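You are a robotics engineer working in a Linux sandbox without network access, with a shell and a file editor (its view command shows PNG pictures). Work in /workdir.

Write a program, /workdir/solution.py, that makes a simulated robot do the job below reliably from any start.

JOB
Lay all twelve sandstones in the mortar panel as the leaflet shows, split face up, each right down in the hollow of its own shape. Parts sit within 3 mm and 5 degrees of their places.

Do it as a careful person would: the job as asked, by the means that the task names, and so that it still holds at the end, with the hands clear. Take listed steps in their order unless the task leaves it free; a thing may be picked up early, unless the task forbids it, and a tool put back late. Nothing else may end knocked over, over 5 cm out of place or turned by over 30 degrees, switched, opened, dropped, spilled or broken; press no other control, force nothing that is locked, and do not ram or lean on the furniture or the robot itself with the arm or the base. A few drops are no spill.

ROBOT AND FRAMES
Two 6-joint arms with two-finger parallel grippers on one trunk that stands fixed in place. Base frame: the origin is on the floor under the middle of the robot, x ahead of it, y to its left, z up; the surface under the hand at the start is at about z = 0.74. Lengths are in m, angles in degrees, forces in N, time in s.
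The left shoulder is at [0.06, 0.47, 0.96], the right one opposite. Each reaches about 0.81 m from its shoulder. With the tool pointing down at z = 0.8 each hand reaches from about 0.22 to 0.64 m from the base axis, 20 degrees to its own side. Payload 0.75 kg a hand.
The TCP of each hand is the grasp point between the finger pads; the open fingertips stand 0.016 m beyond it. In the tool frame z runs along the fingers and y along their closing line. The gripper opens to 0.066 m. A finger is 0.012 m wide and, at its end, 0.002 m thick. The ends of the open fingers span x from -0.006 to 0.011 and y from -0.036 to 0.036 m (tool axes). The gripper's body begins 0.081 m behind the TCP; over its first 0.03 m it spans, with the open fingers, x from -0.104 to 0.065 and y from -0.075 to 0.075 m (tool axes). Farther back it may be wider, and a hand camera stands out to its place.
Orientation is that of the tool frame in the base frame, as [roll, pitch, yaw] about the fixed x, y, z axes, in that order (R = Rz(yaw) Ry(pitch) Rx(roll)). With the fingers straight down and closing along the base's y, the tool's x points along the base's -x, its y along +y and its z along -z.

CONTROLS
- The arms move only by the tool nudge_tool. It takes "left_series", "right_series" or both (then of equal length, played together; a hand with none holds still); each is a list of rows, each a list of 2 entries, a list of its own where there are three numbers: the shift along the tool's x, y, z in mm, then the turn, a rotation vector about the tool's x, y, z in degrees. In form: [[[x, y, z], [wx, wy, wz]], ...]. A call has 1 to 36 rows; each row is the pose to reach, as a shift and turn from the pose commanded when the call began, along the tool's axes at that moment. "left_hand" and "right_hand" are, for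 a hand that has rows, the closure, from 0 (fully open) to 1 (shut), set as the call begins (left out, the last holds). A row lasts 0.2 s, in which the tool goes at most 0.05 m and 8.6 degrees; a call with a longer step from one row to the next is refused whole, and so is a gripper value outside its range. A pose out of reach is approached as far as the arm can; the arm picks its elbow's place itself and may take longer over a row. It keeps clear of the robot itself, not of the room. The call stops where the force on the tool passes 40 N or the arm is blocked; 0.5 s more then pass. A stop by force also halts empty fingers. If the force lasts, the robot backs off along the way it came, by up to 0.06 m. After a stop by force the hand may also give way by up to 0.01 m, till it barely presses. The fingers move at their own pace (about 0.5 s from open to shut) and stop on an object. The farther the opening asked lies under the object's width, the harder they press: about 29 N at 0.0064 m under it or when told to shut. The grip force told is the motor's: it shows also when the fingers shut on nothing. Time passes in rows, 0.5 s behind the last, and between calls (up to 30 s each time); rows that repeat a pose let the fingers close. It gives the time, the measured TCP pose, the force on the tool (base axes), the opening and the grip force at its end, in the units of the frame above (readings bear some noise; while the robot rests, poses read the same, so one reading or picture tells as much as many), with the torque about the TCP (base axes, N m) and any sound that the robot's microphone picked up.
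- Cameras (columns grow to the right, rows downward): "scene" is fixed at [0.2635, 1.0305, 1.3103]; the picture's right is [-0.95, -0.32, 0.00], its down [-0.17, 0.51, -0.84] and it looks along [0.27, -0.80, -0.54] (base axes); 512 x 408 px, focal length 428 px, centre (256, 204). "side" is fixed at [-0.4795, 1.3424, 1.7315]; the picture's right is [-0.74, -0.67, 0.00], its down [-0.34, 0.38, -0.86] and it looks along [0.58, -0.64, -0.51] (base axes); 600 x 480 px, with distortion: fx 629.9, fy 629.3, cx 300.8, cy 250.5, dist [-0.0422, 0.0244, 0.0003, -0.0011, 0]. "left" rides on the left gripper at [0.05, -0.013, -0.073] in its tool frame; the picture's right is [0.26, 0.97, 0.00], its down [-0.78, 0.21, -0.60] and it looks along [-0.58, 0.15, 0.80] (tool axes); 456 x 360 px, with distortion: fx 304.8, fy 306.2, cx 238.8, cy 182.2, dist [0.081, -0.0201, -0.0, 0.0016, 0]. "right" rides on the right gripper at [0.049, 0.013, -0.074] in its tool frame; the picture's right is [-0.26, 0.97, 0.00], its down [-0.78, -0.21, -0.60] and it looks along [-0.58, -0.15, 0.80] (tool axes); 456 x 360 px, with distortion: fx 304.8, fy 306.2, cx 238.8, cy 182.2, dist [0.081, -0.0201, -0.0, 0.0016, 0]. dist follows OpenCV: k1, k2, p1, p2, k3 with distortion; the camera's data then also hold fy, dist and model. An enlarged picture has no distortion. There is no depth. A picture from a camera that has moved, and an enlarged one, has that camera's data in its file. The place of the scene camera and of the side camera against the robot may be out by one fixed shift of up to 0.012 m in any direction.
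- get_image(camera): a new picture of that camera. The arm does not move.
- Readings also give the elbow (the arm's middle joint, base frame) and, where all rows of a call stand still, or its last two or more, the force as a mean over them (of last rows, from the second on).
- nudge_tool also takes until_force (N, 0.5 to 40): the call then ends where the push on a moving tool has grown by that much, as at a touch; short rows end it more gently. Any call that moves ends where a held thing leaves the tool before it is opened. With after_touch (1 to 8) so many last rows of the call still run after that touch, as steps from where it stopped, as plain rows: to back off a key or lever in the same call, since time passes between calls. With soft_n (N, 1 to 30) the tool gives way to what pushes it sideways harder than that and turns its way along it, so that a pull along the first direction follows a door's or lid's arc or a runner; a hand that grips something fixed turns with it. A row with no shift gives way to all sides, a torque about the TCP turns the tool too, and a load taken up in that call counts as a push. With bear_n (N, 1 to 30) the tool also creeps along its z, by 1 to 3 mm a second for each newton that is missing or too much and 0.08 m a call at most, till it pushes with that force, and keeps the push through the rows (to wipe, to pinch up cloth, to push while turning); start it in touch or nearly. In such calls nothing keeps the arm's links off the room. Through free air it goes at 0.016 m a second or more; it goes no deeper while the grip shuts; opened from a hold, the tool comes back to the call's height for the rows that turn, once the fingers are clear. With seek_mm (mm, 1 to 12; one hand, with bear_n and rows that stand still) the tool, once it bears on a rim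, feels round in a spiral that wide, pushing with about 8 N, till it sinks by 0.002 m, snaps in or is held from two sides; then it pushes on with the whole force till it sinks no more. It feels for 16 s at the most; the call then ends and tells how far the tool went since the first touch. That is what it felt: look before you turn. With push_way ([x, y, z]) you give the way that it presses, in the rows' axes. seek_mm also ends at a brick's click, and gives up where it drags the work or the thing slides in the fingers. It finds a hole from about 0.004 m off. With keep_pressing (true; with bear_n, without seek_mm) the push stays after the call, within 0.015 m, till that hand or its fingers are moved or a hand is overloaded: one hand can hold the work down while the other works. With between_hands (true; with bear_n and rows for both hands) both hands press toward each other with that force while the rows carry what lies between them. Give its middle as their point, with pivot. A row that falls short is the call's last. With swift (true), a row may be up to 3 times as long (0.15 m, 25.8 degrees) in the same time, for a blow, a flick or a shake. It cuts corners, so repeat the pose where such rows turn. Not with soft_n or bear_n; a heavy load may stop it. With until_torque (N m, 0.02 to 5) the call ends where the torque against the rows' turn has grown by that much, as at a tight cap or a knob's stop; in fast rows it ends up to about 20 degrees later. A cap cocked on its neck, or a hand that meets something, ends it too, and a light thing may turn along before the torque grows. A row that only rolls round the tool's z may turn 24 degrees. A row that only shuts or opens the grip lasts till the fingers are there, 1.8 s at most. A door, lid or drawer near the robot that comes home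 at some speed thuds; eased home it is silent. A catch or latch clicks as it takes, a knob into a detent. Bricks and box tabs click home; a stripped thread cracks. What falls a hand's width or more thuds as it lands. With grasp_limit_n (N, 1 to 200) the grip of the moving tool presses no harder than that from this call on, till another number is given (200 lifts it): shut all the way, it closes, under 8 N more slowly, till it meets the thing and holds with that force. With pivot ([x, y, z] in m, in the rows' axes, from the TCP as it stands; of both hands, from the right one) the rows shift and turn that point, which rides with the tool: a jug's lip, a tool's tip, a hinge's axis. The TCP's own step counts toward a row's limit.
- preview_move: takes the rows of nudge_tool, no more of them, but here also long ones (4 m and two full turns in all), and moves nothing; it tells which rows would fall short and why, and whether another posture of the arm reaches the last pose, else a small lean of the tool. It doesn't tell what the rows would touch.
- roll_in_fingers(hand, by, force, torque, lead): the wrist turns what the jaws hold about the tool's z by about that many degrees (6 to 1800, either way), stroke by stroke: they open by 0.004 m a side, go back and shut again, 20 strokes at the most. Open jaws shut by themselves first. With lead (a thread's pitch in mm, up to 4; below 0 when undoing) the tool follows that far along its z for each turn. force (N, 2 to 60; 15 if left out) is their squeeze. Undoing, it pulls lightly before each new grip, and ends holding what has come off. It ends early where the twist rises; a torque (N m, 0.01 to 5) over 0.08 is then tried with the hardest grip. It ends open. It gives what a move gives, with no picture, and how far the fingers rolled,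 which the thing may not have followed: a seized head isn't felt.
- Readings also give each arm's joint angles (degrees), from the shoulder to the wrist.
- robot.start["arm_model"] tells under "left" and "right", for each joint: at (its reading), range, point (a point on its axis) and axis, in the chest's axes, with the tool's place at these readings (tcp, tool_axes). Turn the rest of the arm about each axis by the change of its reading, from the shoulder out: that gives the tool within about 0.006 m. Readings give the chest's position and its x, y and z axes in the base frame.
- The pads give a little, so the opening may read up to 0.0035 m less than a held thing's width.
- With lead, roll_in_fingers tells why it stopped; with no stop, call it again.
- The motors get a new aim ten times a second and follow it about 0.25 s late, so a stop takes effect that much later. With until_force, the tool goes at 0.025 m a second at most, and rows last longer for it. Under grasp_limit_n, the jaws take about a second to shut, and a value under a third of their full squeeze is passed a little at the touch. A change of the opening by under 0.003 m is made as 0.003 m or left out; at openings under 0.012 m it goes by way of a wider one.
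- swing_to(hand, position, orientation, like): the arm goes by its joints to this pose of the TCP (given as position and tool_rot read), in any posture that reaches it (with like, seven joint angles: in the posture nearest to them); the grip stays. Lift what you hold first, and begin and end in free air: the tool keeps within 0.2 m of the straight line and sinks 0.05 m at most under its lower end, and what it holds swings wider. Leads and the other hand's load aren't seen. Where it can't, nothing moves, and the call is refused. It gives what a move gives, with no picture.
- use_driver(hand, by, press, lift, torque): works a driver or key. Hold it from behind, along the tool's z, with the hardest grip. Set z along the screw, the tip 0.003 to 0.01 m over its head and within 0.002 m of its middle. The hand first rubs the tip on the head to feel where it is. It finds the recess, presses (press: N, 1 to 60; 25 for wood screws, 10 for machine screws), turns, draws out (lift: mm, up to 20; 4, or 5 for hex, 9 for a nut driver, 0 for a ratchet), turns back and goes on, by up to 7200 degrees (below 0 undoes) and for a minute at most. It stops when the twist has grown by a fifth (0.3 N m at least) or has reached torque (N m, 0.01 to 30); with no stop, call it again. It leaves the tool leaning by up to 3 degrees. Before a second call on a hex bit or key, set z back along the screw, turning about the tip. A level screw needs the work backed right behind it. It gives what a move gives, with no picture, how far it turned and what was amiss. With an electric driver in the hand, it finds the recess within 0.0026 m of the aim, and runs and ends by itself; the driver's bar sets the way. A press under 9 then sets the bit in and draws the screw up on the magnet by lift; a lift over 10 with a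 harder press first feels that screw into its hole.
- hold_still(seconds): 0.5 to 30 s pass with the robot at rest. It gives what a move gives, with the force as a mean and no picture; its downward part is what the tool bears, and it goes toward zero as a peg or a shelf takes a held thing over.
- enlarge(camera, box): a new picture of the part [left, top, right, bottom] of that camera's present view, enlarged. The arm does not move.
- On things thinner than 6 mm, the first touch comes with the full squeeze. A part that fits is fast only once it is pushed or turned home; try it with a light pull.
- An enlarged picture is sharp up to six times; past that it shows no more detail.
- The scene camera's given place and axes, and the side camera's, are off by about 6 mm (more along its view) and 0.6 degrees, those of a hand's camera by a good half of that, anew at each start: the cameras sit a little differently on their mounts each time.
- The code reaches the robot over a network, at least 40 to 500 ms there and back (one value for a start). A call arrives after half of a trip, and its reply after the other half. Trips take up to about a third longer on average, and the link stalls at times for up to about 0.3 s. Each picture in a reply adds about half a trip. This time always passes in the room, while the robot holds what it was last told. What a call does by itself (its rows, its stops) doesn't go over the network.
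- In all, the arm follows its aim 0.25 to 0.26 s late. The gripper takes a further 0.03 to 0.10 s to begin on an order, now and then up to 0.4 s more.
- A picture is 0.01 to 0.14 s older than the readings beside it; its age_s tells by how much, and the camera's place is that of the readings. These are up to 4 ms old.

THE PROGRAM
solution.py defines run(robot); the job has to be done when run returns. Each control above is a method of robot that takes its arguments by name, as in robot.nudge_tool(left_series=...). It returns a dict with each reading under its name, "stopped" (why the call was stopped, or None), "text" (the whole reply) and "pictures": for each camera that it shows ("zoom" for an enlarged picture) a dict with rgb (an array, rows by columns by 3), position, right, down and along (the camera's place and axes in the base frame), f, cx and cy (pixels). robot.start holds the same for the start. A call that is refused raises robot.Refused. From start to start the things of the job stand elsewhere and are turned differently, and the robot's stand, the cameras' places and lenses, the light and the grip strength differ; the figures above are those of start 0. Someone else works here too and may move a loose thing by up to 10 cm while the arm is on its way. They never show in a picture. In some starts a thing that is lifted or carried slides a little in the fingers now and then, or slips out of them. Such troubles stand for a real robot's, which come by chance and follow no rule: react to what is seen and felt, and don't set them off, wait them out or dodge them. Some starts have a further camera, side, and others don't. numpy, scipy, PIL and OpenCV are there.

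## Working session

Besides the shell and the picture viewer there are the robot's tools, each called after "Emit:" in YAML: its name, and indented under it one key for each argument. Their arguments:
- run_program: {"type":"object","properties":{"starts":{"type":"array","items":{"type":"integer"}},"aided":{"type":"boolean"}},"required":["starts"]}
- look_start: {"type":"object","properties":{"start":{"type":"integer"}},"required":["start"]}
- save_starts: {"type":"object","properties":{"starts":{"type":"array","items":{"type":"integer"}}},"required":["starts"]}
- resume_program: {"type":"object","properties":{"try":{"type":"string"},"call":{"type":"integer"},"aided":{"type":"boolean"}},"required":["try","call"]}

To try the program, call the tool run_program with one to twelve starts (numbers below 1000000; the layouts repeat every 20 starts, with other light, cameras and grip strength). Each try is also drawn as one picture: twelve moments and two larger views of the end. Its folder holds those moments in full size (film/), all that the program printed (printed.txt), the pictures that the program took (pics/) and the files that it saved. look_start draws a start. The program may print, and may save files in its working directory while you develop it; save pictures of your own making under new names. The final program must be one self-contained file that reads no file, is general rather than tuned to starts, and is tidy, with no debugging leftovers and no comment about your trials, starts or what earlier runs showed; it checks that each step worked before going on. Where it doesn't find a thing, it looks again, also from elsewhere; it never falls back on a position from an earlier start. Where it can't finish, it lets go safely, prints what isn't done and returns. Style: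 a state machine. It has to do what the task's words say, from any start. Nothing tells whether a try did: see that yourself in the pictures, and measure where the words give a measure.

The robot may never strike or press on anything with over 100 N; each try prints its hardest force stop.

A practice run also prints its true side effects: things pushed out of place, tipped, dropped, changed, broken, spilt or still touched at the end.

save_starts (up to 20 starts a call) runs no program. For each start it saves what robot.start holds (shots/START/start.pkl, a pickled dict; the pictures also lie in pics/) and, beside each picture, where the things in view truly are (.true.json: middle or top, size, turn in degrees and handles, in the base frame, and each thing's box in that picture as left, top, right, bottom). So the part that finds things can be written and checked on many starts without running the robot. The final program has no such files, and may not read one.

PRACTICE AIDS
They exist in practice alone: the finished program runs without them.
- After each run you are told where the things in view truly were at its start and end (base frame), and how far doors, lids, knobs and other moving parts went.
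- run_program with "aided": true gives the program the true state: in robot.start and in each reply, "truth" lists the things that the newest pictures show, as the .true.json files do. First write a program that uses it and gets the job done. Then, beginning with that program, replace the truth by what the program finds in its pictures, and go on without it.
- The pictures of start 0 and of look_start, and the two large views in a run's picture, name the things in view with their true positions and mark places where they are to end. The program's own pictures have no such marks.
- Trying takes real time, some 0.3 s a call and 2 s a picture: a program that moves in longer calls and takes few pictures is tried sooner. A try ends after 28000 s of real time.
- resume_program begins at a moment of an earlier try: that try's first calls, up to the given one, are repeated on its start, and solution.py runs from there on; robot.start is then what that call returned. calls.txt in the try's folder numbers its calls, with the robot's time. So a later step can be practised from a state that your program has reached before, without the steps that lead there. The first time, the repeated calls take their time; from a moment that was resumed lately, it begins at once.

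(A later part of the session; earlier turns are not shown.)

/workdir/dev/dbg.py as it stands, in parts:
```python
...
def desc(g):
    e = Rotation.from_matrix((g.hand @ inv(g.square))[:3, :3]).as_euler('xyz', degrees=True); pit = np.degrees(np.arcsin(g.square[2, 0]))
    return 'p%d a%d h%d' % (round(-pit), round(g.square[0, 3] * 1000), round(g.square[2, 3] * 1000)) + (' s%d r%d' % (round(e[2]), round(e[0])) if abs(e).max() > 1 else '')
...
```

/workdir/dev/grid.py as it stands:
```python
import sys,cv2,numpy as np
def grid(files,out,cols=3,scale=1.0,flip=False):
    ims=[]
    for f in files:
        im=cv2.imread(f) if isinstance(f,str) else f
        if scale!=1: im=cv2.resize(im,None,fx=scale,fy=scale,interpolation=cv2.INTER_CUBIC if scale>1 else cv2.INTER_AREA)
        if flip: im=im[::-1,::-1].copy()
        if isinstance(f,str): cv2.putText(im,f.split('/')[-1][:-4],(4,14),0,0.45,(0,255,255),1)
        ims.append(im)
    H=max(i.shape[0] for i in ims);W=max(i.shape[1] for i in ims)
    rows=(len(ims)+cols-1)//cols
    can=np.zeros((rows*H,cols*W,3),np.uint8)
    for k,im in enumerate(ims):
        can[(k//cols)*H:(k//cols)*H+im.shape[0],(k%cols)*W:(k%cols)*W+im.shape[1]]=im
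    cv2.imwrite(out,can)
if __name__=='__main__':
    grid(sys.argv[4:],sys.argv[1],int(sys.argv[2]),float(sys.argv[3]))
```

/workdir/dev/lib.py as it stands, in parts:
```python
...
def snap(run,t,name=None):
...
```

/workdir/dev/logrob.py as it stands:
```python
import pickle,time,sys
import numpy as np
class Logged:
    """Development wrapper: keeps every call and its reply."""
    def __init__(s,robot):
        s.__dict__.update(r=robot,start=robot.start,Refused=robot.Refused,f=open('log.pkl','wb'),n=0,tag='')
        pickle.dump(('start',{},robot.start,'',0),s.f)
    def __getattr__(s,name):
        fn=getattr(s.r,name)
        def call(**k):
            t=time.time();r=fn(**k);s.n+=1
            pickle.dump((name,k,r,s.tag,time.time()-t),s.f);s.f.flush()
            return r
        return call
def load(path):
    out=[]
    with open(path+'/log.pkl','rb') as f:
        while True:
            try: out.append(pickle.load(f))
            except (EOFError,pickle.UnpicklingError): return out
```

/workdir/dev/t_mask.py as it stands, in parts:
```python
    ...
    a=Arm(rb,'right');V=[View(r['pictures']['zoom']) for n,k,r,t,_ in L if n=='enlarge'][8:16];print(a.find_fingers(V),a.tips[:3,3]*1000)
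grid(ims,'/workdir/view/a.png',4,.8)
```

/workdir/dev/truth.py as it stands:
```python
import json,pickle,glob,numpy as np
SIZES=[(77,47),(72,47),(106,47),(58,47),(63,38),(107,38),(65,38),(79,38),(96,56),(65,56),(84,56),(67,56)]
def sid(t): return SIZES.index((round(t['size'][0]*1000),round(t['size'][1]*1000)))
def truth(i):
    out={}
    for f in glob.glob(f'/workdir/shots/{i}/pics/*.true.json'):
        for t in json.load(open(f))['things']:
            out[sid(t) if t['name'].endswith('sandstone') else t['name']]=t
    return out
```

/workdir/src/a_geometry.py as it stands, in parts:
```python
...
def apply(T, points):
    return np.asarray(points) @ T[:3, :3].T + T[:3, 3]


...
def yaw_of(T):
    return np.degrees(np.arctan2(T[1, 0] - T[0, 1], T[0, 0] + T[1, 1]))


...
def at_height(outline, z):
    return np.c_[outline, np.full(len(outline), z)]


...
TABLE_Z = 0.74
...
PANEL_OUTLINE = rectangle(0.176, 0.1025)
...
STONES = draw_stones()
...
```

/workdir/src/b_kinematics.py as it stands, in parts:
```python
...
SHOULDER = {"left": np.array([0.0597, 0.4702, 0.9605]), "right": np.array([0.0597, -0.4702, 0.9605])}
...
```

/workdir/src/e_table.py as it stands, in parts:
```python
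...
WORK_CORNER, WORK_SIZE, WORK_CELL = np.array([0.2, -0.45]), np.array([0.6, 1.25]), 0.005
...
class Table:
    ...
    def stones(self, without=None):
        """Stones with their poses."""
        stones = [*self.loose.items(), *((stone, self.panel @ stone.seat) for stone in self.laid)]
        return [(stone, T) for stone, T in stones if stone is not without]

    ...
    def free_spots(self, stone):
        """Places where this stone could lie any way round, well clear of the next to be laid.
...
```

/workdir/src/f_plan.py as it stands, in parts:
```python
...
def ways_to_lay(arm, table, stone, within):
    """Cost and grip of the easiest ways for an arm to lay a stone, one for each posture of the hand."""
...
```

```bash
cd /workdir; cat src/b_kinematics.py src/d_arm.py src/e_table.py
```

```text
# ---------------------------------------------------------------------------------------------
# Kinematics
# ---------------------------------------------------------------------------------------------
# Joint vectors hold the six joints that move, signed as on the right arm.

SHOULDER = {"left": np.array([0.0597, 0.4702, 0.9605]), "right": np.array([0.0597, -0.4702, 0.9605])}
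UPPER_ARM, FOREARM, HAND = np.array([0.06, 0.0, 0.3]), 0.3, 0.2
JOINT_SIGNS = {"left": np.array([-1, 1, 1, -1, 1, -1]), "right": np.ones(6)}
JOINT_LOW = np.array([-120.0, -60.0, 18.0, -120.0, 12.0, -172.0])
JOINT_HIGH = np.array([120.0, 70.7, 150.0, 120.0, 123.0, 172.0])
HAND_TO_TOOL = np.array([[0.0, 0.0, 1.0], [0.0, 1.0, 0.0], [-1.0, 0.0, 0.0]])
FINGERS_DOWN = pose(np.diag([-1.0, 1.0, -1.0]))


def chain(side, q):
    """Tool pose, and a point on and the direction of every joint's axis."""
    R1 = rot(Z, q[0])
    R2 = R1 @ rot(Y, q[1])
    R3 = R2 @ rot(Y, q[2] - 90.0)
    R4 = R3 @ rot(X, q[3])
    R5 = R4 @ rot(Y, q[4])
    elbow = SHOULDER[side] + R2 @ UPPER_ARM
    wrist = elbow + FOREARM * R3[:, 0]
    tool = pose(R5 @ rot(X, q[5]) @ HAND_TO_TOOL, wrist + HAND * R5[:, 0])
    points = np.array([SHOULDER[side], SHOULDER[side], elbow, wrist, wrist, wrist])
    return tool, points, np.array([Z, R1[:, 1], R1[:, 1], R3[:, 0], R4[:, 1], R5[:, 0]])


def forward(side, q):
    return chain(side, q)[0]


def inverse(side, T):
    """Joints, elbow up, for a tool pose; None if the arm is too short."""
    wrist = T[:3, 3] - HAND * T[:3, 2] - SHOULDER[side]
    upper, reach = norm(UPPER_ARM), norm(wrist)
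    if not 0.1 < reach < upper + FOREARM:
        return None
    crank = np.arctan2(UPPER_ARM[0], UPPER_ARM[2])
    rise = np.arccos((upper ** 2 + reach ** 2 - FOREARM ** 2) / (2 * upper * reach))
    bend = np.arccos((reach ** 2 - upper ** 2 - FOREARM ** 2) / (2 * upper * FOREARM))
    q = np.degrees([np.arctan2(wrist[1], wrist[0]),
                    np.arctan2(norm(wrist[:2]), wrist[2]) - rise - crank, bend + crank])
    M = (rot(Z, q[0]) @ rot(Y, q[1] + q[2] - 90.0)).T @ T[:3, :3] @ HAND_TO_TOOL.T
    return np.r_[q, np.degrees([np.arctan2(M[1, 0], -M[2, 0]), np.arccos(np.clip(M[0, 0], -1, 1)),
                                np.arctan2(M[0, 1], M[0, 2])])]


def within_limits(q, margin=0.0):
    return q is not None and (q > JOINT_LOW + margin).all() and (q < JOINT_HIGH - margin).all()


def hand_pose(point, yaw=0.0, pitch=0.0):
    """Fingers down, camera looking toward yaw; with pitch the fingers lean that way too."""
    return pose(rot(Z, yaw) @ rot(Y, -pitch), point) @ FINGERS_DOWN


def gravity_torque(side, q, load):
    """Torque (N m) that the arm's weight and a load (kg) in the hand put on each joint."""
    tool, points, axes = chain(side, q)
    masses = ((0.8, (points[1] + points[2]) / 2, 2), (0.8, (points[2] + points[3]) / 2, 3),
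              (1.0, (points[3] + tool[:3, 3]) / 2, 6), (load, tool[:3, 3], 6))
    return sum((np.cross(centre - points, -9.81 * mass * Z) * axes).sum(1) * (np.arange(6) < joints)
               for mass, centre, joints in masses)


def path_coordinates(side, q):
    """Wrist x and y, tool height, spin about the vertical (unwrapped) and lean of the hand."""
    tool, points, _ = chain(side, q)
    upright = tool @ FINGERS_DOWN
    rough = q[0] - q[5] - q[3] * np.sin(np.radians(q[1] + q[2] - 90.0))
    spin = rough + wrap(yaw_of(upright) - rough)
    return np.r_[points[3, :2], tool[2, 3], spin, pose_twist(turn(Z, -spin) @ upright)[:2]]


def path_joints(side, coordinates):
    x, y, z, spin, *lean = coordinates
    T = turn(Z, spin) @ twist_pose([*lean, 0, 0, 0, 0]) @ FINGERS_DOWN
    T[:3, 3] = x + HAND * T[0, 2], y + HAND * T[1, 2], z
    return inverse(side, T)


def joint_path(side, start, goal, shares, bow=0.0):
    """Joints on a way that keeps a held stone level.  The wrist goes straight, or bows back."""
    a, b = path_coordinates(side, start), path_coordinates(side, goal)
    back = np.r_[bow * unit(SHOULDER[side][:2] - (a[:2] + b[:2]) / 2), np.zeros(4)]
    path = [path_joints(side, a + s * (b - a) + 4.0 * s * (1.0 - s) * back) for s in shares]
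    if all(within_limits(q, -2.5) for q in path) and abs(np.diff([start, *path], axis=0)).max() < 35.0:
        return path
    raised = np.array([0.0, -100.0 * bow, 0.0, 0.0, 0.0, 0.0])
    return [start + s * (goal - start) + 4.0 * s * (1.0 - s) * raised for s in shares]


# The hand frame has the tool's axes and its origin midway between the fingertips.
FINGERTIPS = np.array([0.0025, 0.0, 0.0136])
FULL_OPENING = 0.066


def finger_section(back):
    """Corners of a finger so far behind its tip; y runs outward from its inner face."""
    return np.array([[x, y, -back] for x in (0.0047 + 0.24 * back, -0.0047 - 0.326 * back)
                     for y in (0.083 * back, 0.0018 + 0.312 * back)])


def both_fingers(points, opening):
    return [(points + [0.0, opening / 2, 0.0]) * [1, way, 1] for way in (-1, 1)]


def lattice(low, high, step):
    axes = [np.linspace(a, b, int(np.ceil((b - a) / step)) + 1) for a, b in zip(low, high)]
    return np.stack(np.meshgrid(*axes), -1).reshape(-1, len(axes))


FINGER = np.concatenate([np.r_[section, (section[:2] + section[2:]) / 2] for section in
                         map(finger_section, (0.0, 0.004, 0.008, 0.013, 0.02, 0.03, 0.045, 0.068))])
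HAND_BODY = np.r_[lattice((-0.107, -0.075, -0.125), (0.063, 0.075, -0.095), 0.03),   # gripper
                  lattice((0.035, -0.025, -0.095), (0.06, 0.025, -0.082), 0.03)]     # camera


class OpenFingers:
    """The edges of the open fingers that their camera sees against the background."""

    def __init__(self):
        self.edges = Edges()
        for tip, root in zip(both_fingers(finger_section(0.0), FULL_OPENING),
                             both_fingers(finger_section(0.03), FULL_OPENING)):
            for a, b in ((tip[0], tip[2]), (tip[1], root[1]), (tip[2], root[2])):
                self.edges.add(a, b, (-Z, -Z), FINGER_EDGE, 0.003)


# ---------------------------------------------------------------------------------------------
# The arms
# ---------------------------------------------------------------------------------------------

SAG = np.array([0.0, 0.136, 0.135, 0.6, 0.5, 0.0])         # degrees that a joint yields per N m
FRICTION = np.array([0.25, 0.8, 0.52, 0.1, 0.1, 0.35])     # degrees by which it trails its aim
FAST, CARRY, SLOW, CREEP = 0.035, 0.018, 0.005, 0.002      # tool travel per row
LEAST_ROOM = np.array([3.0, 0.7, 8.0, 3.0, 3.0, 3.0])     # degrees to a joint's limit in any plan
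AMPLE_ROOM = np.array([10.0, 8.0, 22.0, 50.0, 20.0, 15.0])
HIGHEST_AIM = np.array([174.9, 69.9, 177.9, 174.9, 125.9, 174.9])
FULL_VIEW = (0, 0, 456, 360)


class Interrupted(Exception):
    """A move ended before its last row."""


class Arm:
    """One arm with its gripper and camera.

    The joints read a constant offset from where they are, and come to rest short of their aim
    by sag and friction.  Poses given to and by this class are true ones; it aims past the goal.
    """

    def __init__(self, robot, side):
        self.robot, self.side = robot, side
        self.offsets, self.mount_error, self.tips = np.zeros(6), np.eye(4), shift(*FINGERTIPS)
        self.trim = {-1: np.zeros(6), 1: np.zeros(6)}
        self.load, self.aim, self.grey = 0.0, None, None
        self.home = hand_pose((0.33, SHOULDER[side][1], 0.98))
        self.read(robot.start)
        self.mount = inv(self.told) @ View(robot.start["pictures"][side]).told

    def read(self, reply):
        side = self.side
        self.q = np.delete(reply[side + "_joint angles"], 2) * JOINT_SIGNS[side]
        axes = Rotation.from_euler("xyz", reply[side + "_tool_rot"], degrees=True).as_matrix()
        self.told = pose(axes, reply[side + "_position"])
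        self.opening = reply[side + "_opening"]
        self.reply = reply

    @property
    def hand(self):
        side, q = self.side, self.q
        return forward(side, q + self.offsets) @ inv(forward(side, q)) @ self.told @ self.tips

    def hand_at(self, q):
        return forward(self.side, q + self.offsets) @ self.tips

    def joints_for(self, T):
        """Joint readings at which the hand has this pose; None if there are none."""
        q = inverse(self.side, T @ inv(self.tips))
        return None if q is None else q - self.offsets

    def strain(self, *poses, slack=False):
        """0 if the arm takes these poses with ease, more near its limits, infinite beyond."""
        worst = 0.0
        for T in poses:
            q = self.joints_for(T)
            if not within_limits(q, 0.0 if slack else LEAST_ROOM):
                return np.inf
            room = np.minimum(q - JOINT_LOW, JOINT_HIGH - q)
            worst = max(worst, 3.0 * (np.maximum(1.0 - room / AMPLE_ROOM, 0.0) ** 2).sum())
        return worst

    def swing(self, T):
        """Go to a pose in free air; this also tells where the motors' aim is."""
        q = self.joints_for(T)
        aim = q - SAG * gravity_torque(self.side, q, self.load)
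        target = forward(self.side, aim)
        angles = Rotation.from_matrix(target[:3, :3]).as_euler("xyz", degrees=True)
        like = np.insert(aim * JOINT_SIGNS[self.side], 2, 0.0)
        self.read(self.robot.swing_to(hand=self.side, position=target[:3, 3].tolist(),
                                      orientation=angles.tolist(), like=like.tolist()))
        self.aim = aim

    def send(self, aims, **options):
        """Play these aims for the joints, one a row."""
        poses = [forward(self.side, q) for q in (self.aim, *aims)]
        rows = []
        for a, b in zip(poses, poses[1:]):
            step = pose_twist(inv(a) @ b)
            parts = int(max(norm(step[:3]) / 0.145, norm(step[3:]) / 0.048)) + 1
            rows += [a @ twist_pose(step * (k + 1) / parts) for k in range(parts)]
        for first in range(0, len(rows), 36):
            origin = rows[first - 1] if first else poses[0]
            steps = [pose_twist(inv(origin) @ T) for T in rows[first:first + 36]]
            series = [[(1000 * s[3:]).tolist(), np.degrees(s[:3]).tolist()] for s in steps]
            self.read(self.robot.nudge_tool(**{self.side + "_series": series}, **options))
            short = [key for key in self.reply if "out of reach" in key]
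            if self.reply["stopped"] or short:
                note('   reply', self.reply['text'][:600].replace('\n', ' | '), 'aims', aims[-1], 'q', self.q) #dbg
                self.aim = self.q.copy()
                raise Interrupted(self.reply["stopped"] or short[0])
        self.aim = aims[-1]

    def follow(self, path, least=0.1):
        """Lead the joints along a path; returns the way that each of them turned last."""
        at, aim, aims, heading = self.q.copy(), self.aim.copy(), [], np.zeros(6)
        for q in path:
            moving = abs(q - at) > least
            heading[moving], at[moving] = np.sign(q - at)[moving], q[moving]
            trim = np.where(heading > 0, self.trim[1], self.trim[-1])
            lag = SAG * gravity_torque(self.side, q, self.load) - heading * FRICTION + trim
            aim = np.where(moving, np.minimum(q - lag, HIGHEST_AIM), aim)
            aims.append(aim)
        self.send(aims + aims[-1:])
        return heading

    def way_to(self, T, shares, bow=0.0):
        goal = self.joints_for(T)
        if not within_limits(goal, -1.5):
            note('   goal', goal, T[:3, 3] * 1000) #dbg
            raise Interrupted("out of reach")
        return joint_path(self.side, self.q, goal, shares, bow)

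    def go(self, T, pace=FAST, bow=0.0, learn=False):
        """Move to a pose, easing in and out; with learn, note by how much each joint missed."""
        rough = [forward(self.side, q) for q in self.way_to(T, np.linspace(0.0, 1.0, 21), bow)]
        steps = np.array([pose_twist(inv(a) @ b) for a, b in zip(rough, rough[1:])])
        length = np.maximum(norm(steps[:, 3:], axis=1), 0.2 * norm(steps[:, :3], axis=1)).sum()
        s = np.linspace(0.0, 1.0, int(1.3 * length / pace) + 4)[1:]
        path = self.way_to(T, s - 0.7 * np.sin(2 * np.pi * s) / (2 * np.pi), bow)
        heading = self.follow(path)
        if learn:
            for way, trim in self.trim.items():
                trim += np.where(heading == way, np.clip(0.5 * (self.q - path[-1]), -0.2, 0.2), 0.0)
                np.clip(trim, -0.8, 0.8, out=trim)

    def is_at(self, T, tolerance):
        """Whether the hand is within tolerance of a pose; it may be twice as far off in height."""
        hand = self.hand
        return (norm((hand[:3, 3] - T[:3, 3]) * [1.0, 1.0, 0.45]) < tolerance
                and np.degrees(norm(pose_twist(inv(hand) @ T)[:3])) < 750.0 * tolerance)

    def settle(self, T, tolerance=0.0011, tries=5):
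        """Move to a pose in free air and correct until the hand is there."""
        for _ in range(tries):
            if self.is_at(T, tolerance):
                break
            self.go(T, SLOW, learn=True)

    def lift_clear(self, height):
        """After a stop: raise the hand by its shoulder joint, and find the motors' aim again."""
        rise = max(height - self.hand[2, 3], 0.0)
        if self.strain(raised(self.hand, rise), slack=True) < np.inf:
            self.go(raised(self.hand, rise), CARRY)
        else:
            self.follow([self.q - [0.0, 100.0 * rise * share, 0.0, 0.0, 0.0, 0.0] for share in (0.25, 0.5, 0.75, 1.0)])
        self.swing(self.hand_at(np.clip(self.q, JOINT_LOW, JOINT_HIGH)))

    def grip(self, opening, rows=4):
        closure = float(np.clip(1.0 - opening / FULL_OPENING, 0.0, 1.0))
        self.send([self.aim] * rows, **{self.side + "_hand": closure})

    def camera_at(self, q, told):
        """True pose of the camera, from the joint readings and the pose that was told for it."""
        return forward(self.side, q + self.offsets) @ self.mount_error @ inv(forward(self.side, q)) @ told

    def look(self):
        view = View(self.robot.enlarge(camera=self.side, box=list(FULL_VIEW))["pictures"]["zoom"])
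        view.arm, view.q, view.opening = self, self.q, self.opening
        self.place_view(view)
        return view

    def place_view(self, view, margin=0.0015):
        """Give a view the true poses of its camera and the hand, and blank out the fingers."""
        view.camera, view.grey = self.camera_at(view.q, view.told), self.grey
        view.hand = view.camera @ inv(self.mount) @ inv(self.mount_error) @ self.tips
        view.clear[:] = 1
        for part in both_fingers(FINGER, view.opening):
            hull = cv2.convexHull(np.int32(np.clip(view.project(apply(view.hand, part)), -9999, 9999)))
            cv2.fillConvexPoly(view.clear, hull, 0)
            cv2.polylines(view.clear, [hull], True, 0, int(2 * margin * view.f / 0.09) + 1)

    def find_fingers(self, views):
        """Locate the fingertips in some of this camera's views; whether that worked."""
        in_hand = [copy.copy(view) for view in views]
        for view in in_hand:
            view.camera, view.clear = self.mount_error @ self.mount, np.ones_like(view.clear)
        fit = Fit(OpenFingers(), in_hand, shift(*FINGERTIPS), weights(0.2, 0.006), (0.008, 0.005, 0.003, 0.0015))
        self.tips = shift(*fit.pose[:3, 3])
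        return fit.support > 0.4

    def find_grey(self, sightings):
        """Take the colour of the mortar ribs as this camera's neutral grey."""
        ribs = np.concatenate([at_height(inset(stone.hollow, -HALF_RIB), 0.0) for stone in STONES])
        self.grey = np.median(np.concatenate([view.colours(apply(fit.pose, ribs)) for view, fit in sightings]), 0)

    def pose_to_see(self, point, yaw, pitch, distance):
        """A tool pose from which the camera sees the point clear of the open fingers."""
        T = hand_pose((0.0, 0.0, 0.0), yaw, pitch)
        sight = self.mount[:3, 3] - FINGERTIPS + distance * unit(self.mount[:3, :3] @ [0.0, -0.1, 1.0])
        T[:3, 3] = point - T[:3, :3] @ sight
        return T


OFFSET_SPREAD = np.array([0.8, 0.8, 0.8, 2.0, 2.0, 3.5])
MOUNT_SPREAD = np.array([0.005, 0.005, 0.005, 0.004, 0.004, 0.004])


def calibrate(arms, sightings, panel):
    """Fit the joint offsets, the camera mounts and the panel's place to views of the panel.

    sightings: pairs of a view and the panel's Fit in it.  Returns the panel's pose and those
    sightings that agree with the result.
    """
    floor = inv(weights(0.1, 0.0006))
    seen = [(view, inv(view.camera) @ fit.pose,
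             np.linalg.cholesky(inv(inv(fit.info + weights(10.0, 0.1)) + floor)).T) for view, fit in sightings]

    def adopt(x):
        for arm, values in zip(arms, x[3:].reshape(-1, 12)):
            arm.offsets, arm.mount_error = values[:6] * OFFSET_SPREAD, twist_pose(values[6:] * MOUNT_SPREAD)
        return panel @ flat(0.02 * x[0], 0.02 * x[1], 0.0, 2.0 * x[2])

    def errors(x):
        to_panel = inv(adopt(x))
        return np.reshape([scale @ pose_twist(to_panel @ view.arm.camera_at(view.q, view.told) @ relative)
                           for view, relative, scale in seen], (-1, 6))

    x, sightings = np.zeros(3 + 12 * len(arms)), list(sightings)
    while seen:
        x = least_squares(lambda x: np.r_[errors(x).ravel(), x], x, loss="soft_l1", f_scale=2.0, max_nfev=30).x
        misfit = norm(errors(x), axis=1) / np.sqrt(6)
        note('   misfit', misfit) #dbg
        if misfit.max() < 2.0:
            break
        del seen[misfit.argmax()], sightings[misfit.argmax()]
    return adopt(x), sightings


def calibration_poses(arm, panel, count):
    """Poses high over the panel that differ as much as possible in every joint."""
    random = np.random.default_rng(0)
    poses, joints = [], []
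    for _ in range(4000):
        T = arm.pose_to_see(panel[:3, 3] + [*random.uniform(-0.05, 0.05, 2), 0.0], random.uniform(-180, 180),
                            random.uniform(-30, 25), random.uniform(0.22, 0.48))
        q = arm.joints_for(T)
        if 0.865 < T[2, 3] < 1.04 and 0.28 < T[0, 3] < 0.58 and within_limits(q, 6.0) and q[2] < 125 and q[4] > 25:
            poses.append(T)
            joints.append(q / [15.0, 20.0, 25.0, 25.0, 25.0, 60.0])
    if not poses:
        return []
    joints = np.array(joints)
    chosen = [int(norm(joints - joints.mean(0), axis=1).argmin())]
    while len(chosen) < min(count, len(poses)):
        chosen.append(int(norm(joints[:, None] - joints[chosen], axis=2).min(1).argmax()))
    return [poses[k] for k in chosen[:1] + sorted(chosen[1:], key=lambda k: joints[k, 5])]


# ---------------------------------------------------------------------------------------------
# What is on the table
# ---------------------------------------------------------------------------------------------

BOARD_Z = TABLE_Z + BOARD_HEIGHT
TRAVEL_Z, CARRY_Z = 0.83, 0.808    # lowest point of the hand on its way, empty and with a stone
WORK_CORNER, WORK_SIZE, WORK_CELL = np.array([0.2, -0.45]), np.array([0.6, 1.25]), 0.005
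BOARD_HUE = (-0.25, 0.06)          # log of red over green and of green over blue


def on_map(cells, points):
    """What a map of the work area holds under each of the points."""
    indices = np.rint((points[:, :2] - WORK_CORNER) / WORK_CELL).astype(int)
    columns, rows = np.clip(indices, 0, np.array(cells.shape[::-1]) - 1).T
    return cells[rows, columns]


def reach_round(area):
    """How far an area of the map reaches round each of its cells."""
    return WORK_CELL * cv2.distanceTransform(np.pad(np.uint8(area), 1), cv2.DIST_L2, 5)[1:-1, 1:-1]


class Table:
    """Where the panel, the stones and the leaflet were last seen, and maps of what lies under them."""

    def __init__(self):
        self.panel, self.loose, self.laid = None, {}, []
        self.leaflet = 0.7, 0.0, np.inf    # x of its foot, y of its middle and half its width
        self.bare = None                   # how far the bare table top reaches round each cell
        self.ground = np.full(np.rint(WORK_SIZE[::-1] / WORK_CELL).astype(int), BOARD_Z)

    def stones(self, without=None):
        """Stones with their poses."""
        stones = [*self.loose.items(), *((stone, self.panel @ stone.seat) for stone in self.laid)]
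        return [(stone, T) for stone, T in stones if stone is not without]

    def bodies(self, without=None):
        return [] if self.panel is None else [(PANEL, self.panel), *self.stones(without)]

    def room_to_surroundings(self, points):
        """Distance from the robot's stand and from the leaflet, which leans behind the panel."""
        x, y, z = points.T
        foot, middle, half = self.leaflet
        return min(np.maximum(x - 0.2, z - 0.845).min(),
                   np.maximum(foot + 0.5 * (z - TABLE_Z) - x, abs(y - middle) - half).min())

    def room(self, points, without=None):
        """How far the nearest of the points is from anything that they should not touch."""
        middle, spread = points.mean(0), norm(np.ptp(points, axis=0))
        gaps = [body.distance(T, points).min() - 0.001 * (body is not PANEL) for body, T in self.bodies(without)
                if body is PANEL or norm(T[:3, 3] - middle) < spread + 0.07]
        seen_low = max(TABLE_Z - self.loose[without][2, 3], 0.0) if without in self.loose else 0.0
        height = (points[:, 2] + seen_low - on_map(self.ground, points)).min()
        return min(height, self.room_to_surroundings(points), *gaps)

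    def fits_hand(self, T, opening, without=None):
        """Whether the hand, opened so far, touches nothing at this pose."""
        return (self.room(apply(T, np.concatenate(both_fingers(FINGER, opening))), without) > 0.001
                and self.room(apply(T, HAND_BODY), without) > 0.008)

    def lying(self, T):
        """The pose of a stone that has come to lie flat at this place."""
        return levelled(T, on_map(self.ground, T[None, :3, 3])[0])

    def could_lie_at(self, point):
        """Whether the middle of a loose stone's underside could be at this point."""
        x, y, z = abs(apply(inv(self.panel), point) - [0.0, 0.0, -PANEL_HEIGHT])
        in_frame = z < PANEL_HEIGHT - 0.006 and -0.025 < max([x, y] - PANEL_OUTLINE[2]) < 0.01
        in_stone = any(norm(apply(self.panel, stone.seat[:3, 3]) - point) < 0.022 for stone in self.laid)
        return self.room_to_surroundings(point[None]) > -0.02 and not in_frame and not in_stone

    def note(self, stone, T):
        """A loose stone has been seen at pose T, so no other lies there."""
        self.loose = {other: U for other, U in self.loose.items() if norm(U[:3, 3] - T[:3, 3]) > 0.03}
        self.loose[stone] = levelled(T) if tilt_of(T) < 3.5 else T

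    def is_seated(self, stone, T):
        """Whether a stone at pose T is right down in its hollow."""
        error = inv(self.panel @ stone.seat) @ T
        moved = apply(error, stone.top) - stone.top
        return moved[:, 2].max() < 0.004 and norm(moved[:, :2].mean(0)) < 0.003 and abs(yaw_of(error)) < 4.5

    def draw_maps(self, views):
        """Tell by their hues where the bare wood, the green boards and the white leaflet are."""
        maps = [view.from_above(WORK_CORNER, WORK_SIZE, TABLE_Z, WORK_CELL) for view in views]
        hues = np.array([-np.diff(image - view.grey) for (image, _), view in zip(maps, views)])
        known = np.array([known for _, known in maps])

        def coloured(hue, tolerance, share):
            votes = (known & (norm(hues - hue, axis=-1) < tolerance)).sum(0)
            return cv2.medianBlur(np.uint8(votes > share * known.sum(0)), 3)

        self.bare = reach_round(coloured(np.median(hues[known], axis=0), 0.15, 0.6))
        self.ground[:] = TABLE_Z
        for patch in cv2.findContours(coloured(BOARD_HUE, 0.15, 0.3), cv2.RETR_EXTERNAL, cv2.CHAIN_APPROX_SIMPLE)[0]:
            cv2.fillConvexPoly(self.ground, np.int32(np.rint(cv2.boxPoints(cv2.minAreaRect(patch)))), BOARD_Z)
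        white = np.argwhere(coloured((0.0, 0.0), 0.1, 0.5))[:, ::-1] * WORK_CELL + WORK_CORNER
        x, y = white[(white[:, 0] > 0.68) & (abs(white[:, 1] - self.panel[1, 3]) < 0.32)].T
        self.leaflet = 0.7, self.panel[1, 3], 0.3
        if len(x) > 200:
            foot = np.percentile(x, 2)
            right, left = np.percentile(y[x < foot + 0.04], (1, 99))
            self.leaflet = foot - 0.008, (right + left) / 2, max(0.425 - (left - right) / 2, 0.215)

    def free_spots(self, stone):
        """Places where this stone could lie any way round, well clear of the next to be laid.

        The boards count only if it is known where all the other stones are.
        """
        spots = at_height(lattice(WORK_CORNER, WORK_CORNER + WORK_SIZE, 0.025), TABLE_Z + 0.02)
        free = on_map(self.bare, spots) > stone.radius + 0.012
        if len(self.stones(without=stone)) == len(STONES) - 1:
            free |= on_map(reach_round(self.ground > TABLE_Z), spots) > stone.radius + 0.012
        first = next(other for other in STONES if other not in self.laid)
        for body, T in self.bodies(without=stone):
            free &= body.distance(T, spots) > stone.radius + (0.13 if body is first else 0.02)
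        return np.c_[spots[free, :2], on_map(self.ground, spots[free])]


def viewpoint(arm, table, point, distance, unlike, stale):
    """A pose from which an arm's camera sees a point well.

    It looks from another side than the pose unlike, and keeps away from the stale poses.
    """
    options = []
    for yaw in range(-180, 180, 20):
        for pitch in (-48, -38, -28, -18, -8, 2, 12, 22):
            for far in (1.0, 1.25, 1.5):
                T = arm.pose_to_see(point, yaw, pitch, far * distance)
                cost = arm.strain(T) + min(((pitch + 12) / 18) ** 2, 1.2 if pitch < 0 else 9.0) + 5.0 * (far - 1.0)
                if cost < np.inf and T[2, 3] > TRAVEL_Z:
                    cost += abs(arm.joints_for(T) - arm.q).max() / 150
                    cost += sum(1.0 for U in stale if norm(U - T) < 0.6)
                    if unlike is not None:
                        cost += 5.0 * max(0.0, unlike[:2, 0] @ T[:2, 0])
                    options.append((cost, T))
    options.sort(key=lambda option: option[0])
    return next((T for _, T in options if table.room(apply(T, HAND_BODY)) > 0.03), None)
```

```bash
cd /workdir; cat dev/lib.py; sed -n 1,80p dev/t_spots.py; ls runs/021_start28/dbg | grep -i map; awk '/-- second_round/{f=1} f' runs/021_start28/notes.txt | cut -c1-200 | head -70
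```

```text
import glob
for _f in sorted(glob.glob("/workdir/src/*.py"))+["/workdir/dev/dbg.py"]: exec(compile(open(_f).read(),_f,"exec"))
import sys; sys.path.insert(0,'/workdir/dev')
from logrob import load
from truth import truth,sid
from grid import grid
np.set_printoptions(suppress=True,linewidth=200,precision=2)
def told_tool(r,side): return pose(Rotation.from_euler('xyz',r[side+'_tool_rot'],degrees=True).as_matrix(),r[side+'_position'])
def drawfit(im,view,body,T,col=(0,255,0)):
    for u in view.project(apply(T,body.edges.points)):
        if abs(u).max()<1e4: cv2.circle(im,(int(u[0]*16),int(u[1]*16)),10,col,-1,cv2.LINE_AA,4)
    return im
def drawsupport(im,fit,k=0):
    o=0
    for i,s in enumerate(fit.searches):
        if i==k:
            for u,w in zip(s.view.project(apply(fit.pose_in(s.view),s.points)),fit.supports[o:o+s.count]):
                cv2.circle(im,(int(u[0]*16),int(u[1]*16)),16,(0,int(255*min(1,w*1.3)),int(255*(1-w))),-1,cv2.LINE_AA,4)
        o+=s.count
    return im
import pickle
def keeps(d): return pickle.load(open(f'/workdir/runs/{d}/keep.pkl','rb'))
def mkview(d):
    v=View.__new__(View);v.rgb=d['rgb'];v.log=np.log(v.rgb.astype(np.float32)+12);v.f=d['f'];v.centre=d['centre'];v.camera=d['camera'];v.told=d['told'];v.clear=np.ones(v.rgb.shape[:2],np.uint8);v.d=d;return v
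def bright(rgb,g=.7): return np.uint8(255*(rgb[...,::-1]/255.)**g).copy()
def mm(T): t=pose_twist(T);return np.r_[np.degrees(t[:3]),t[3:]*1000]
def label(im,t): cv2.putText(im,str(t),(4,14),0,0.5,(0,255,255),1);return im
import re
class _A: pass
def load_views(run):
    out={}
    with open(f'/workdir/runs/{run}/views.pkl','rb') as F:
        while True:
            try: d=pickle.load(F)
            except Exception: break
            out[d['n']]=d
    return out
def asview(d):
    v=View.__new__(View); v.__dict__.update(d); v.rgb=cv2.imdecode(d['rgb'],1); v.clear=cv2.imdecode(d['clear'],0)
    v.log=np.log(v.rgb.astype(np.float32)+12.); return v
def nums(s): return np.array([float(x) for x in re.findall(r'-?\d+\.?\d*(?:e-?\d+)?',s)])
def from_mm(v): return twist_pose(np.r_[np.radians(v[:3]),np.array(v[3:])/1000])
def states(run):
    out=[]
    for l in open(f'/workdir/runs/{run}/notes.txt'):
        if l.startswith('--'):
            p=l.split(); out.append(dict(name=p[1],k=int(p[2]) if p[2].isdigit() else None,views=[],lines=[],t=int(p[-1][2:])))
        elif l.startswith('     v'): out[-1]['views'].append(int(l.split()[0][1:]))
        else: out[-1]['lines'].append(l.strip())
    return out
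def snap(run,t,name=None):
    S=[]
    with open(f'/workdir/runs/{run}/snaps.pkl','rb') as F:
        while True:
            try: S.append(pickle.load(F))
            except EOFError: break
    n,st,tt,blob=min((s for s in S if name in(None,s[1])),key=lambda s:abs(s[2]-t))
    return restore(None,blob)
from t_moved import *
for i in map(int,sys.argv[1:]):
    tb,height=world(i); o=[]
    for k,st in enumerate(STONES):
        pp,log=attempt(tb,height,st,0.); P=tb.loose.pop(st)
        if pp is None: o.append('%d:FAIL'%k)
        elif pp[1] not in grips(st,True):
            pp[0].q=pp[0].joints_for(raised(P@pp[1].hand,.03)); d=plan_set_down(pp[0],A,tb,st,inv(pp[1].square))
            n=len(tb.free_spots(st))
            o.append('%d:%s'%(k,'NOSPOT' if d is None else '%d,%d%s'%(*d[:2,3]*1000,' t%d'%tilt_of(d) if tilt_of(d)>1 else ''))+(log if k else ''))
        tb.laid.append(st)
    print(i,' '.join(o),flush=True)
-- second_round 11 left t=3722
-- survey 11 left t=3722
     v313 call 1369
     v314 call 1371
     v315 call 1373
     v316 call 1375
     v317 call 1377
     v318 call 1379
     v319 call 1381
     v320 call 1383
     v321 call 1386
     v322 call 1388
     v323 call 1390
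     v324 call 1392
   found 8 0.78 [ 487.7 -151.7  753.4] yaw 1 tilt 3
   found 10 0.74 [ 719.2 -237.2  733.6] yaw 54 tilt 5
-- choose 11 right t=3792
-- inspect 8 right t=3792
     v325 call 1394
     v326 call 1396
   found 8 0.86 [ 490.8 -153.   750.9] yaw 0 tilt 3
-- plan 8 right t=3804
-- pick 8 right t=3804
   grip right p0 a0 h11 cost 0.0 fetch 0.066 [35.8 50.  66.2  0.3 64.7 33.3]
     v327 call 1399
   pre 0.97 0.97 44 col 2.7 [-0.1  0.1  0.  -1.4  2.6  0.6]
   down [-0.1  0.2 -0.  -0.8  0.2 -0.8] [1.1, -0.2, 1.0]
   shut -0.4 [-0.   0.1 -0.  -0.6 -0.  -1.4]
     v328 call 1404
   hold 0.88 0.83 39 col 2.8 [ 0.2  0.2 -0.4  0.  -0.2 -0.1] open -0.4
-- carry 8 right t=3820
   lay cost inf [-0.1 -0.1  0.2 -0.9 -0.6 10.3]
-- set_down 8 right t=3820
   set down at (array([ 0.3, -0.1,  0.7]), np.float64(90.0), np.float64(0.0))
     v329 call 1408
   hold 0.94 0.93 39 col 2.1 [-0.2 -0.5  0.   0.3 -0.1  0.3] open -0.4
   put [ 0.2  0.1  0.1 -1.   1.9 -1.7]
-- choose 8 right t=3841
-- inspect 8 right t=3841
     v330 call 1417
     v331 call 1419
   found 8 0.83 [ 292.9 -125.   739.5] yaw 90 tilt 0
-- plan 8 left t=3868
-- pick 8 left t=3868
   grip left p-16 a0 h16 cost 0.4 lay 0.066 [ -65.1   62.4   44.1  -11.1   59.8 -157. ]
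     v332 call 1423
   pre 0.92 0.89 54 col 0.7 [-0.   0.  -0.   0.9  0.5  0.1]
   down [ 0.1  0.3  0.1 -0.8  1.   1.2] [0.3, -0.7, -2.9]
   shut -0.4 [-0.   0.4  0.  -1.7  0.2  4.3]
     v333 call 1431
   hold 0.87 0.85 42 col 1.2 [-0.4 -0.  -0.1  1.  -0.2 -0.1] open -0.4
-- carry 8 left t=3896
   lay cost 0.0 [ 0.2 16.   0.1 -1.2 -0.7 17.6]
   bow 0.14 -0.015 0.799
-- align 8 left t=3916
     v334 call 1436
   hold 0.86 0.85 43 col 2.6 [-0.2 -0.1  0.   0.7 -0.1 -0.2] open -0.4
   panel 0.94 0.91 50 [-0.  -0.  -0.   1.3 -1.3  0.3]
-- insert 8 left t=3916
   over [ 0.1 -0.1  0.  -0.3 -0.2 16.6]
   in [-0.  -0.2  0.2 -0.1 -0.9 -1.8] [0.0, -0.8, 1.0]
-- check 8 left t=3932
     v335 call 1445
     v336 call 1447
   panel 0.84 0.80 156 [-0.   0.  -0.   1.6 -1.7  0.1]
   panel 0.86 0.80 99 [ 0.3 -0.1  0.1  0.6 -2.  -0.7]
   seat 8 0.90 0.84 112 col 1.6 [-0.3 -0.   0.  -1.   0.2 -2.1] top -1.9
-- choose 8 left t=3942
-- inspect 10 left t=3942
     v337 call 1451
```

View /workdir/runs/021_start28/film.png

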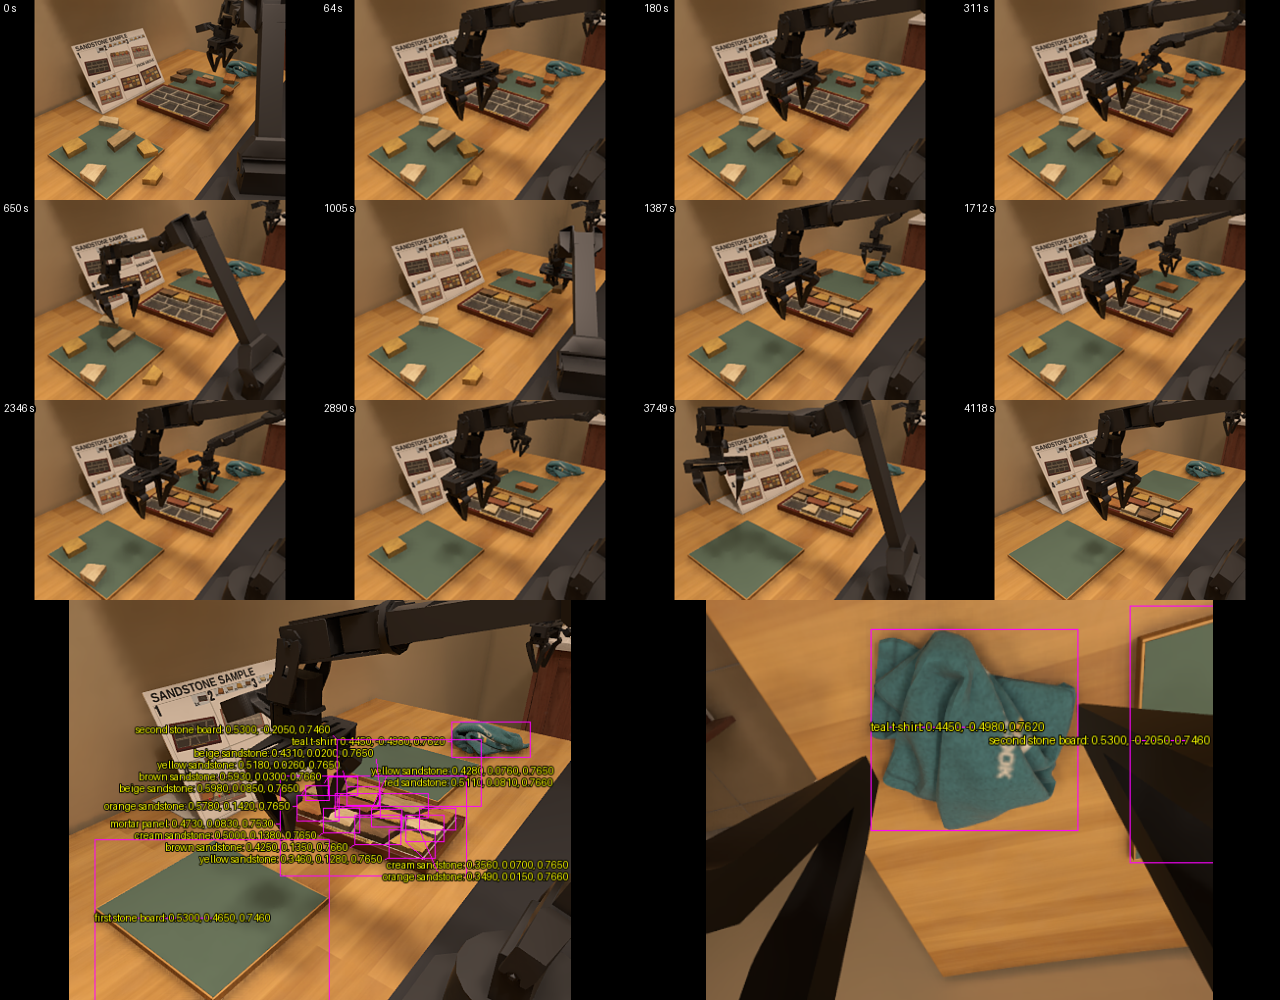

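```bash
cd /workdir; ls runs/021_start28/dbg | head -30; cat dev/dbg.py | sed -n 1,200p | grep -n "def shot_map" -A14; cat > dev/t_spot28.py <<'E'
from lib import *
run=sys.argv[1]; ims=[]
for t in map(int,sys.argv[2:]):
    j=snap(run,t,'set_down'); tb=j.table; st=j.stone
    print(t,STONES.index(st),'panel',tb.panel[:3,3]*1000,yaw_of(tb.panel),'radius',st.radius)
    for a in j.arms:
        print(a.side,[(round(c,1),desc(g)) for c,g in ways_to_lay(a,tb,st,3.)][:6])
    S=4; im=np.zeros(tb.bare.shape+(3,),np.uint8); im[tb.bare>0]=(60,110,160); im[tb.ground>TABLE_Z]=(60,120,60)
    im=cv2.resize(im,None,fx=S,fy=S,interpolation=cv2.INTER_NEAREST)
    px=lambda p:np.int32((np.asarray(p)[...,:2]-WORK_CORNER)/WORK_CELL*S+S/2)
    cv2.polylines(im,[px(apply(tb.panel,at_height(PANEL_OUTLINE,0)))],True,(255,255,255),1)
    for s,T in tb.stones(): cv2.polylines(im,[px(apply(T,s.top))],True,(0,255,255),1)
    for p in tb.free_spots(st): cv2.circle(im,tuple(px(p).tolist()),2,(255,0,0),-1)
    for a,col in zip(j.arms,((0,0,255),(255,0,255))):
        for r in (.66,.7,.74): cv2.circle(im,tuple(px(SHOULDER[a.side]).tolist()),int(r/WORK_CELL*S),col,1)
    ims.append(im)
cv2.imwrite('/workdir/view/a.png',np.hstack(ims))
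E
cd dev; python t_spot28.py 021_start28 1507 3820
```

```text
000_bare.jpg
001_panel_v31.jpg
002_found_v34.jpg
003_found_v35.jpg
004_pre_v36.jpg
005_hold_v37.jpg
006_hold_v38.jpg
007_found_v39.jpg
008_found_v40.jpg
009_pre_v41.jpg
010_hold_v42.jpg
011_hold_v43.jpg
012_panel_v43.jpg
013_hold_v44.jpg
014_panel_v44.jpg
015_hold_v45.jpg
016_found_v47.jpg
017_found_v46.jpg
018_pre_v48.jpg
019_hold_v49.jpg
020_hold_v50.jpg
021_panel_v50.jpg
022_panel_v51.jpg
023_panel_v52.jpg
024_seat_v51.jpg
025_seat_v52.jpg
026_found_v54.jpg
027_found_v53.jpg
028_pre_v55.jpg
029_hold_v56.jpg
19:def shot_map(table):
20-    if _LOG: cv2.imwrite('dbg/%03d_bare.jpg' % _N[1], np.uint8(np.clip(table.bare * 2500 + 60 * (table.bare > 0), 0, 255))); _N[1] += 1
21-class _Counted:
22-    def __init__(s, r): s.__dict__.update(r=r, start=r.start, Refused=r.Refused, n=0)
23-    def __getattr__(s, name):
24-        def call(**k):
25-            s.n += 1; r = getattr(s.r, name)(**k)
26-            if r.get('stopped'): note('!! stopped', r['stopped'][:200])
27-            snd = [(a, b) for a, b in r.items() if 'sound' in a or 'heard' in a]
28-            if snd: note('!! sound', snd)
29-            return r
30-        return call
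31-def start_logging(robot):
32-    global _LOG
33-    _LOG = open('notes.txt', 'w'); os.makedirs('dbg', exist_ok=True); rb = _Counted(robot); F = open('views.pkl', 'wb'); look = Arm.look
1507 8 panel [475.18  81.38 766.  ] -177.074557545293 radius 0.05815358896938735
left [(np.float64(0.5), 'p-8 a6 h16'), (np.float64(0.9), 'p8 a6 h16'), (np.float64(0.4), 'p-16 a0 h16'), (np.float64(0.4), 'p16 a0 h16'), (np.float64(1.0), 'p-24 a0 h17'), (np.float64(1.0), 'p24 a0 h17')]
right []
3820 8 panel [475.07  80.84 766.  ] -177.09161245262837 radius 0.05815358896938735
left [(np.float64(0.5), 'p-8 a6 h16'), (np.float64(0.9), 'p8 a6 h16'), (np.float64(0.4), 'p-16 a0 h16'), (np.float64(0.4), 'p16 a0 h16'), (np.float64(1.0), 'p-24 a0 h17'), (np.float64(1.0), 'p24 a0 h17')]
right []
```

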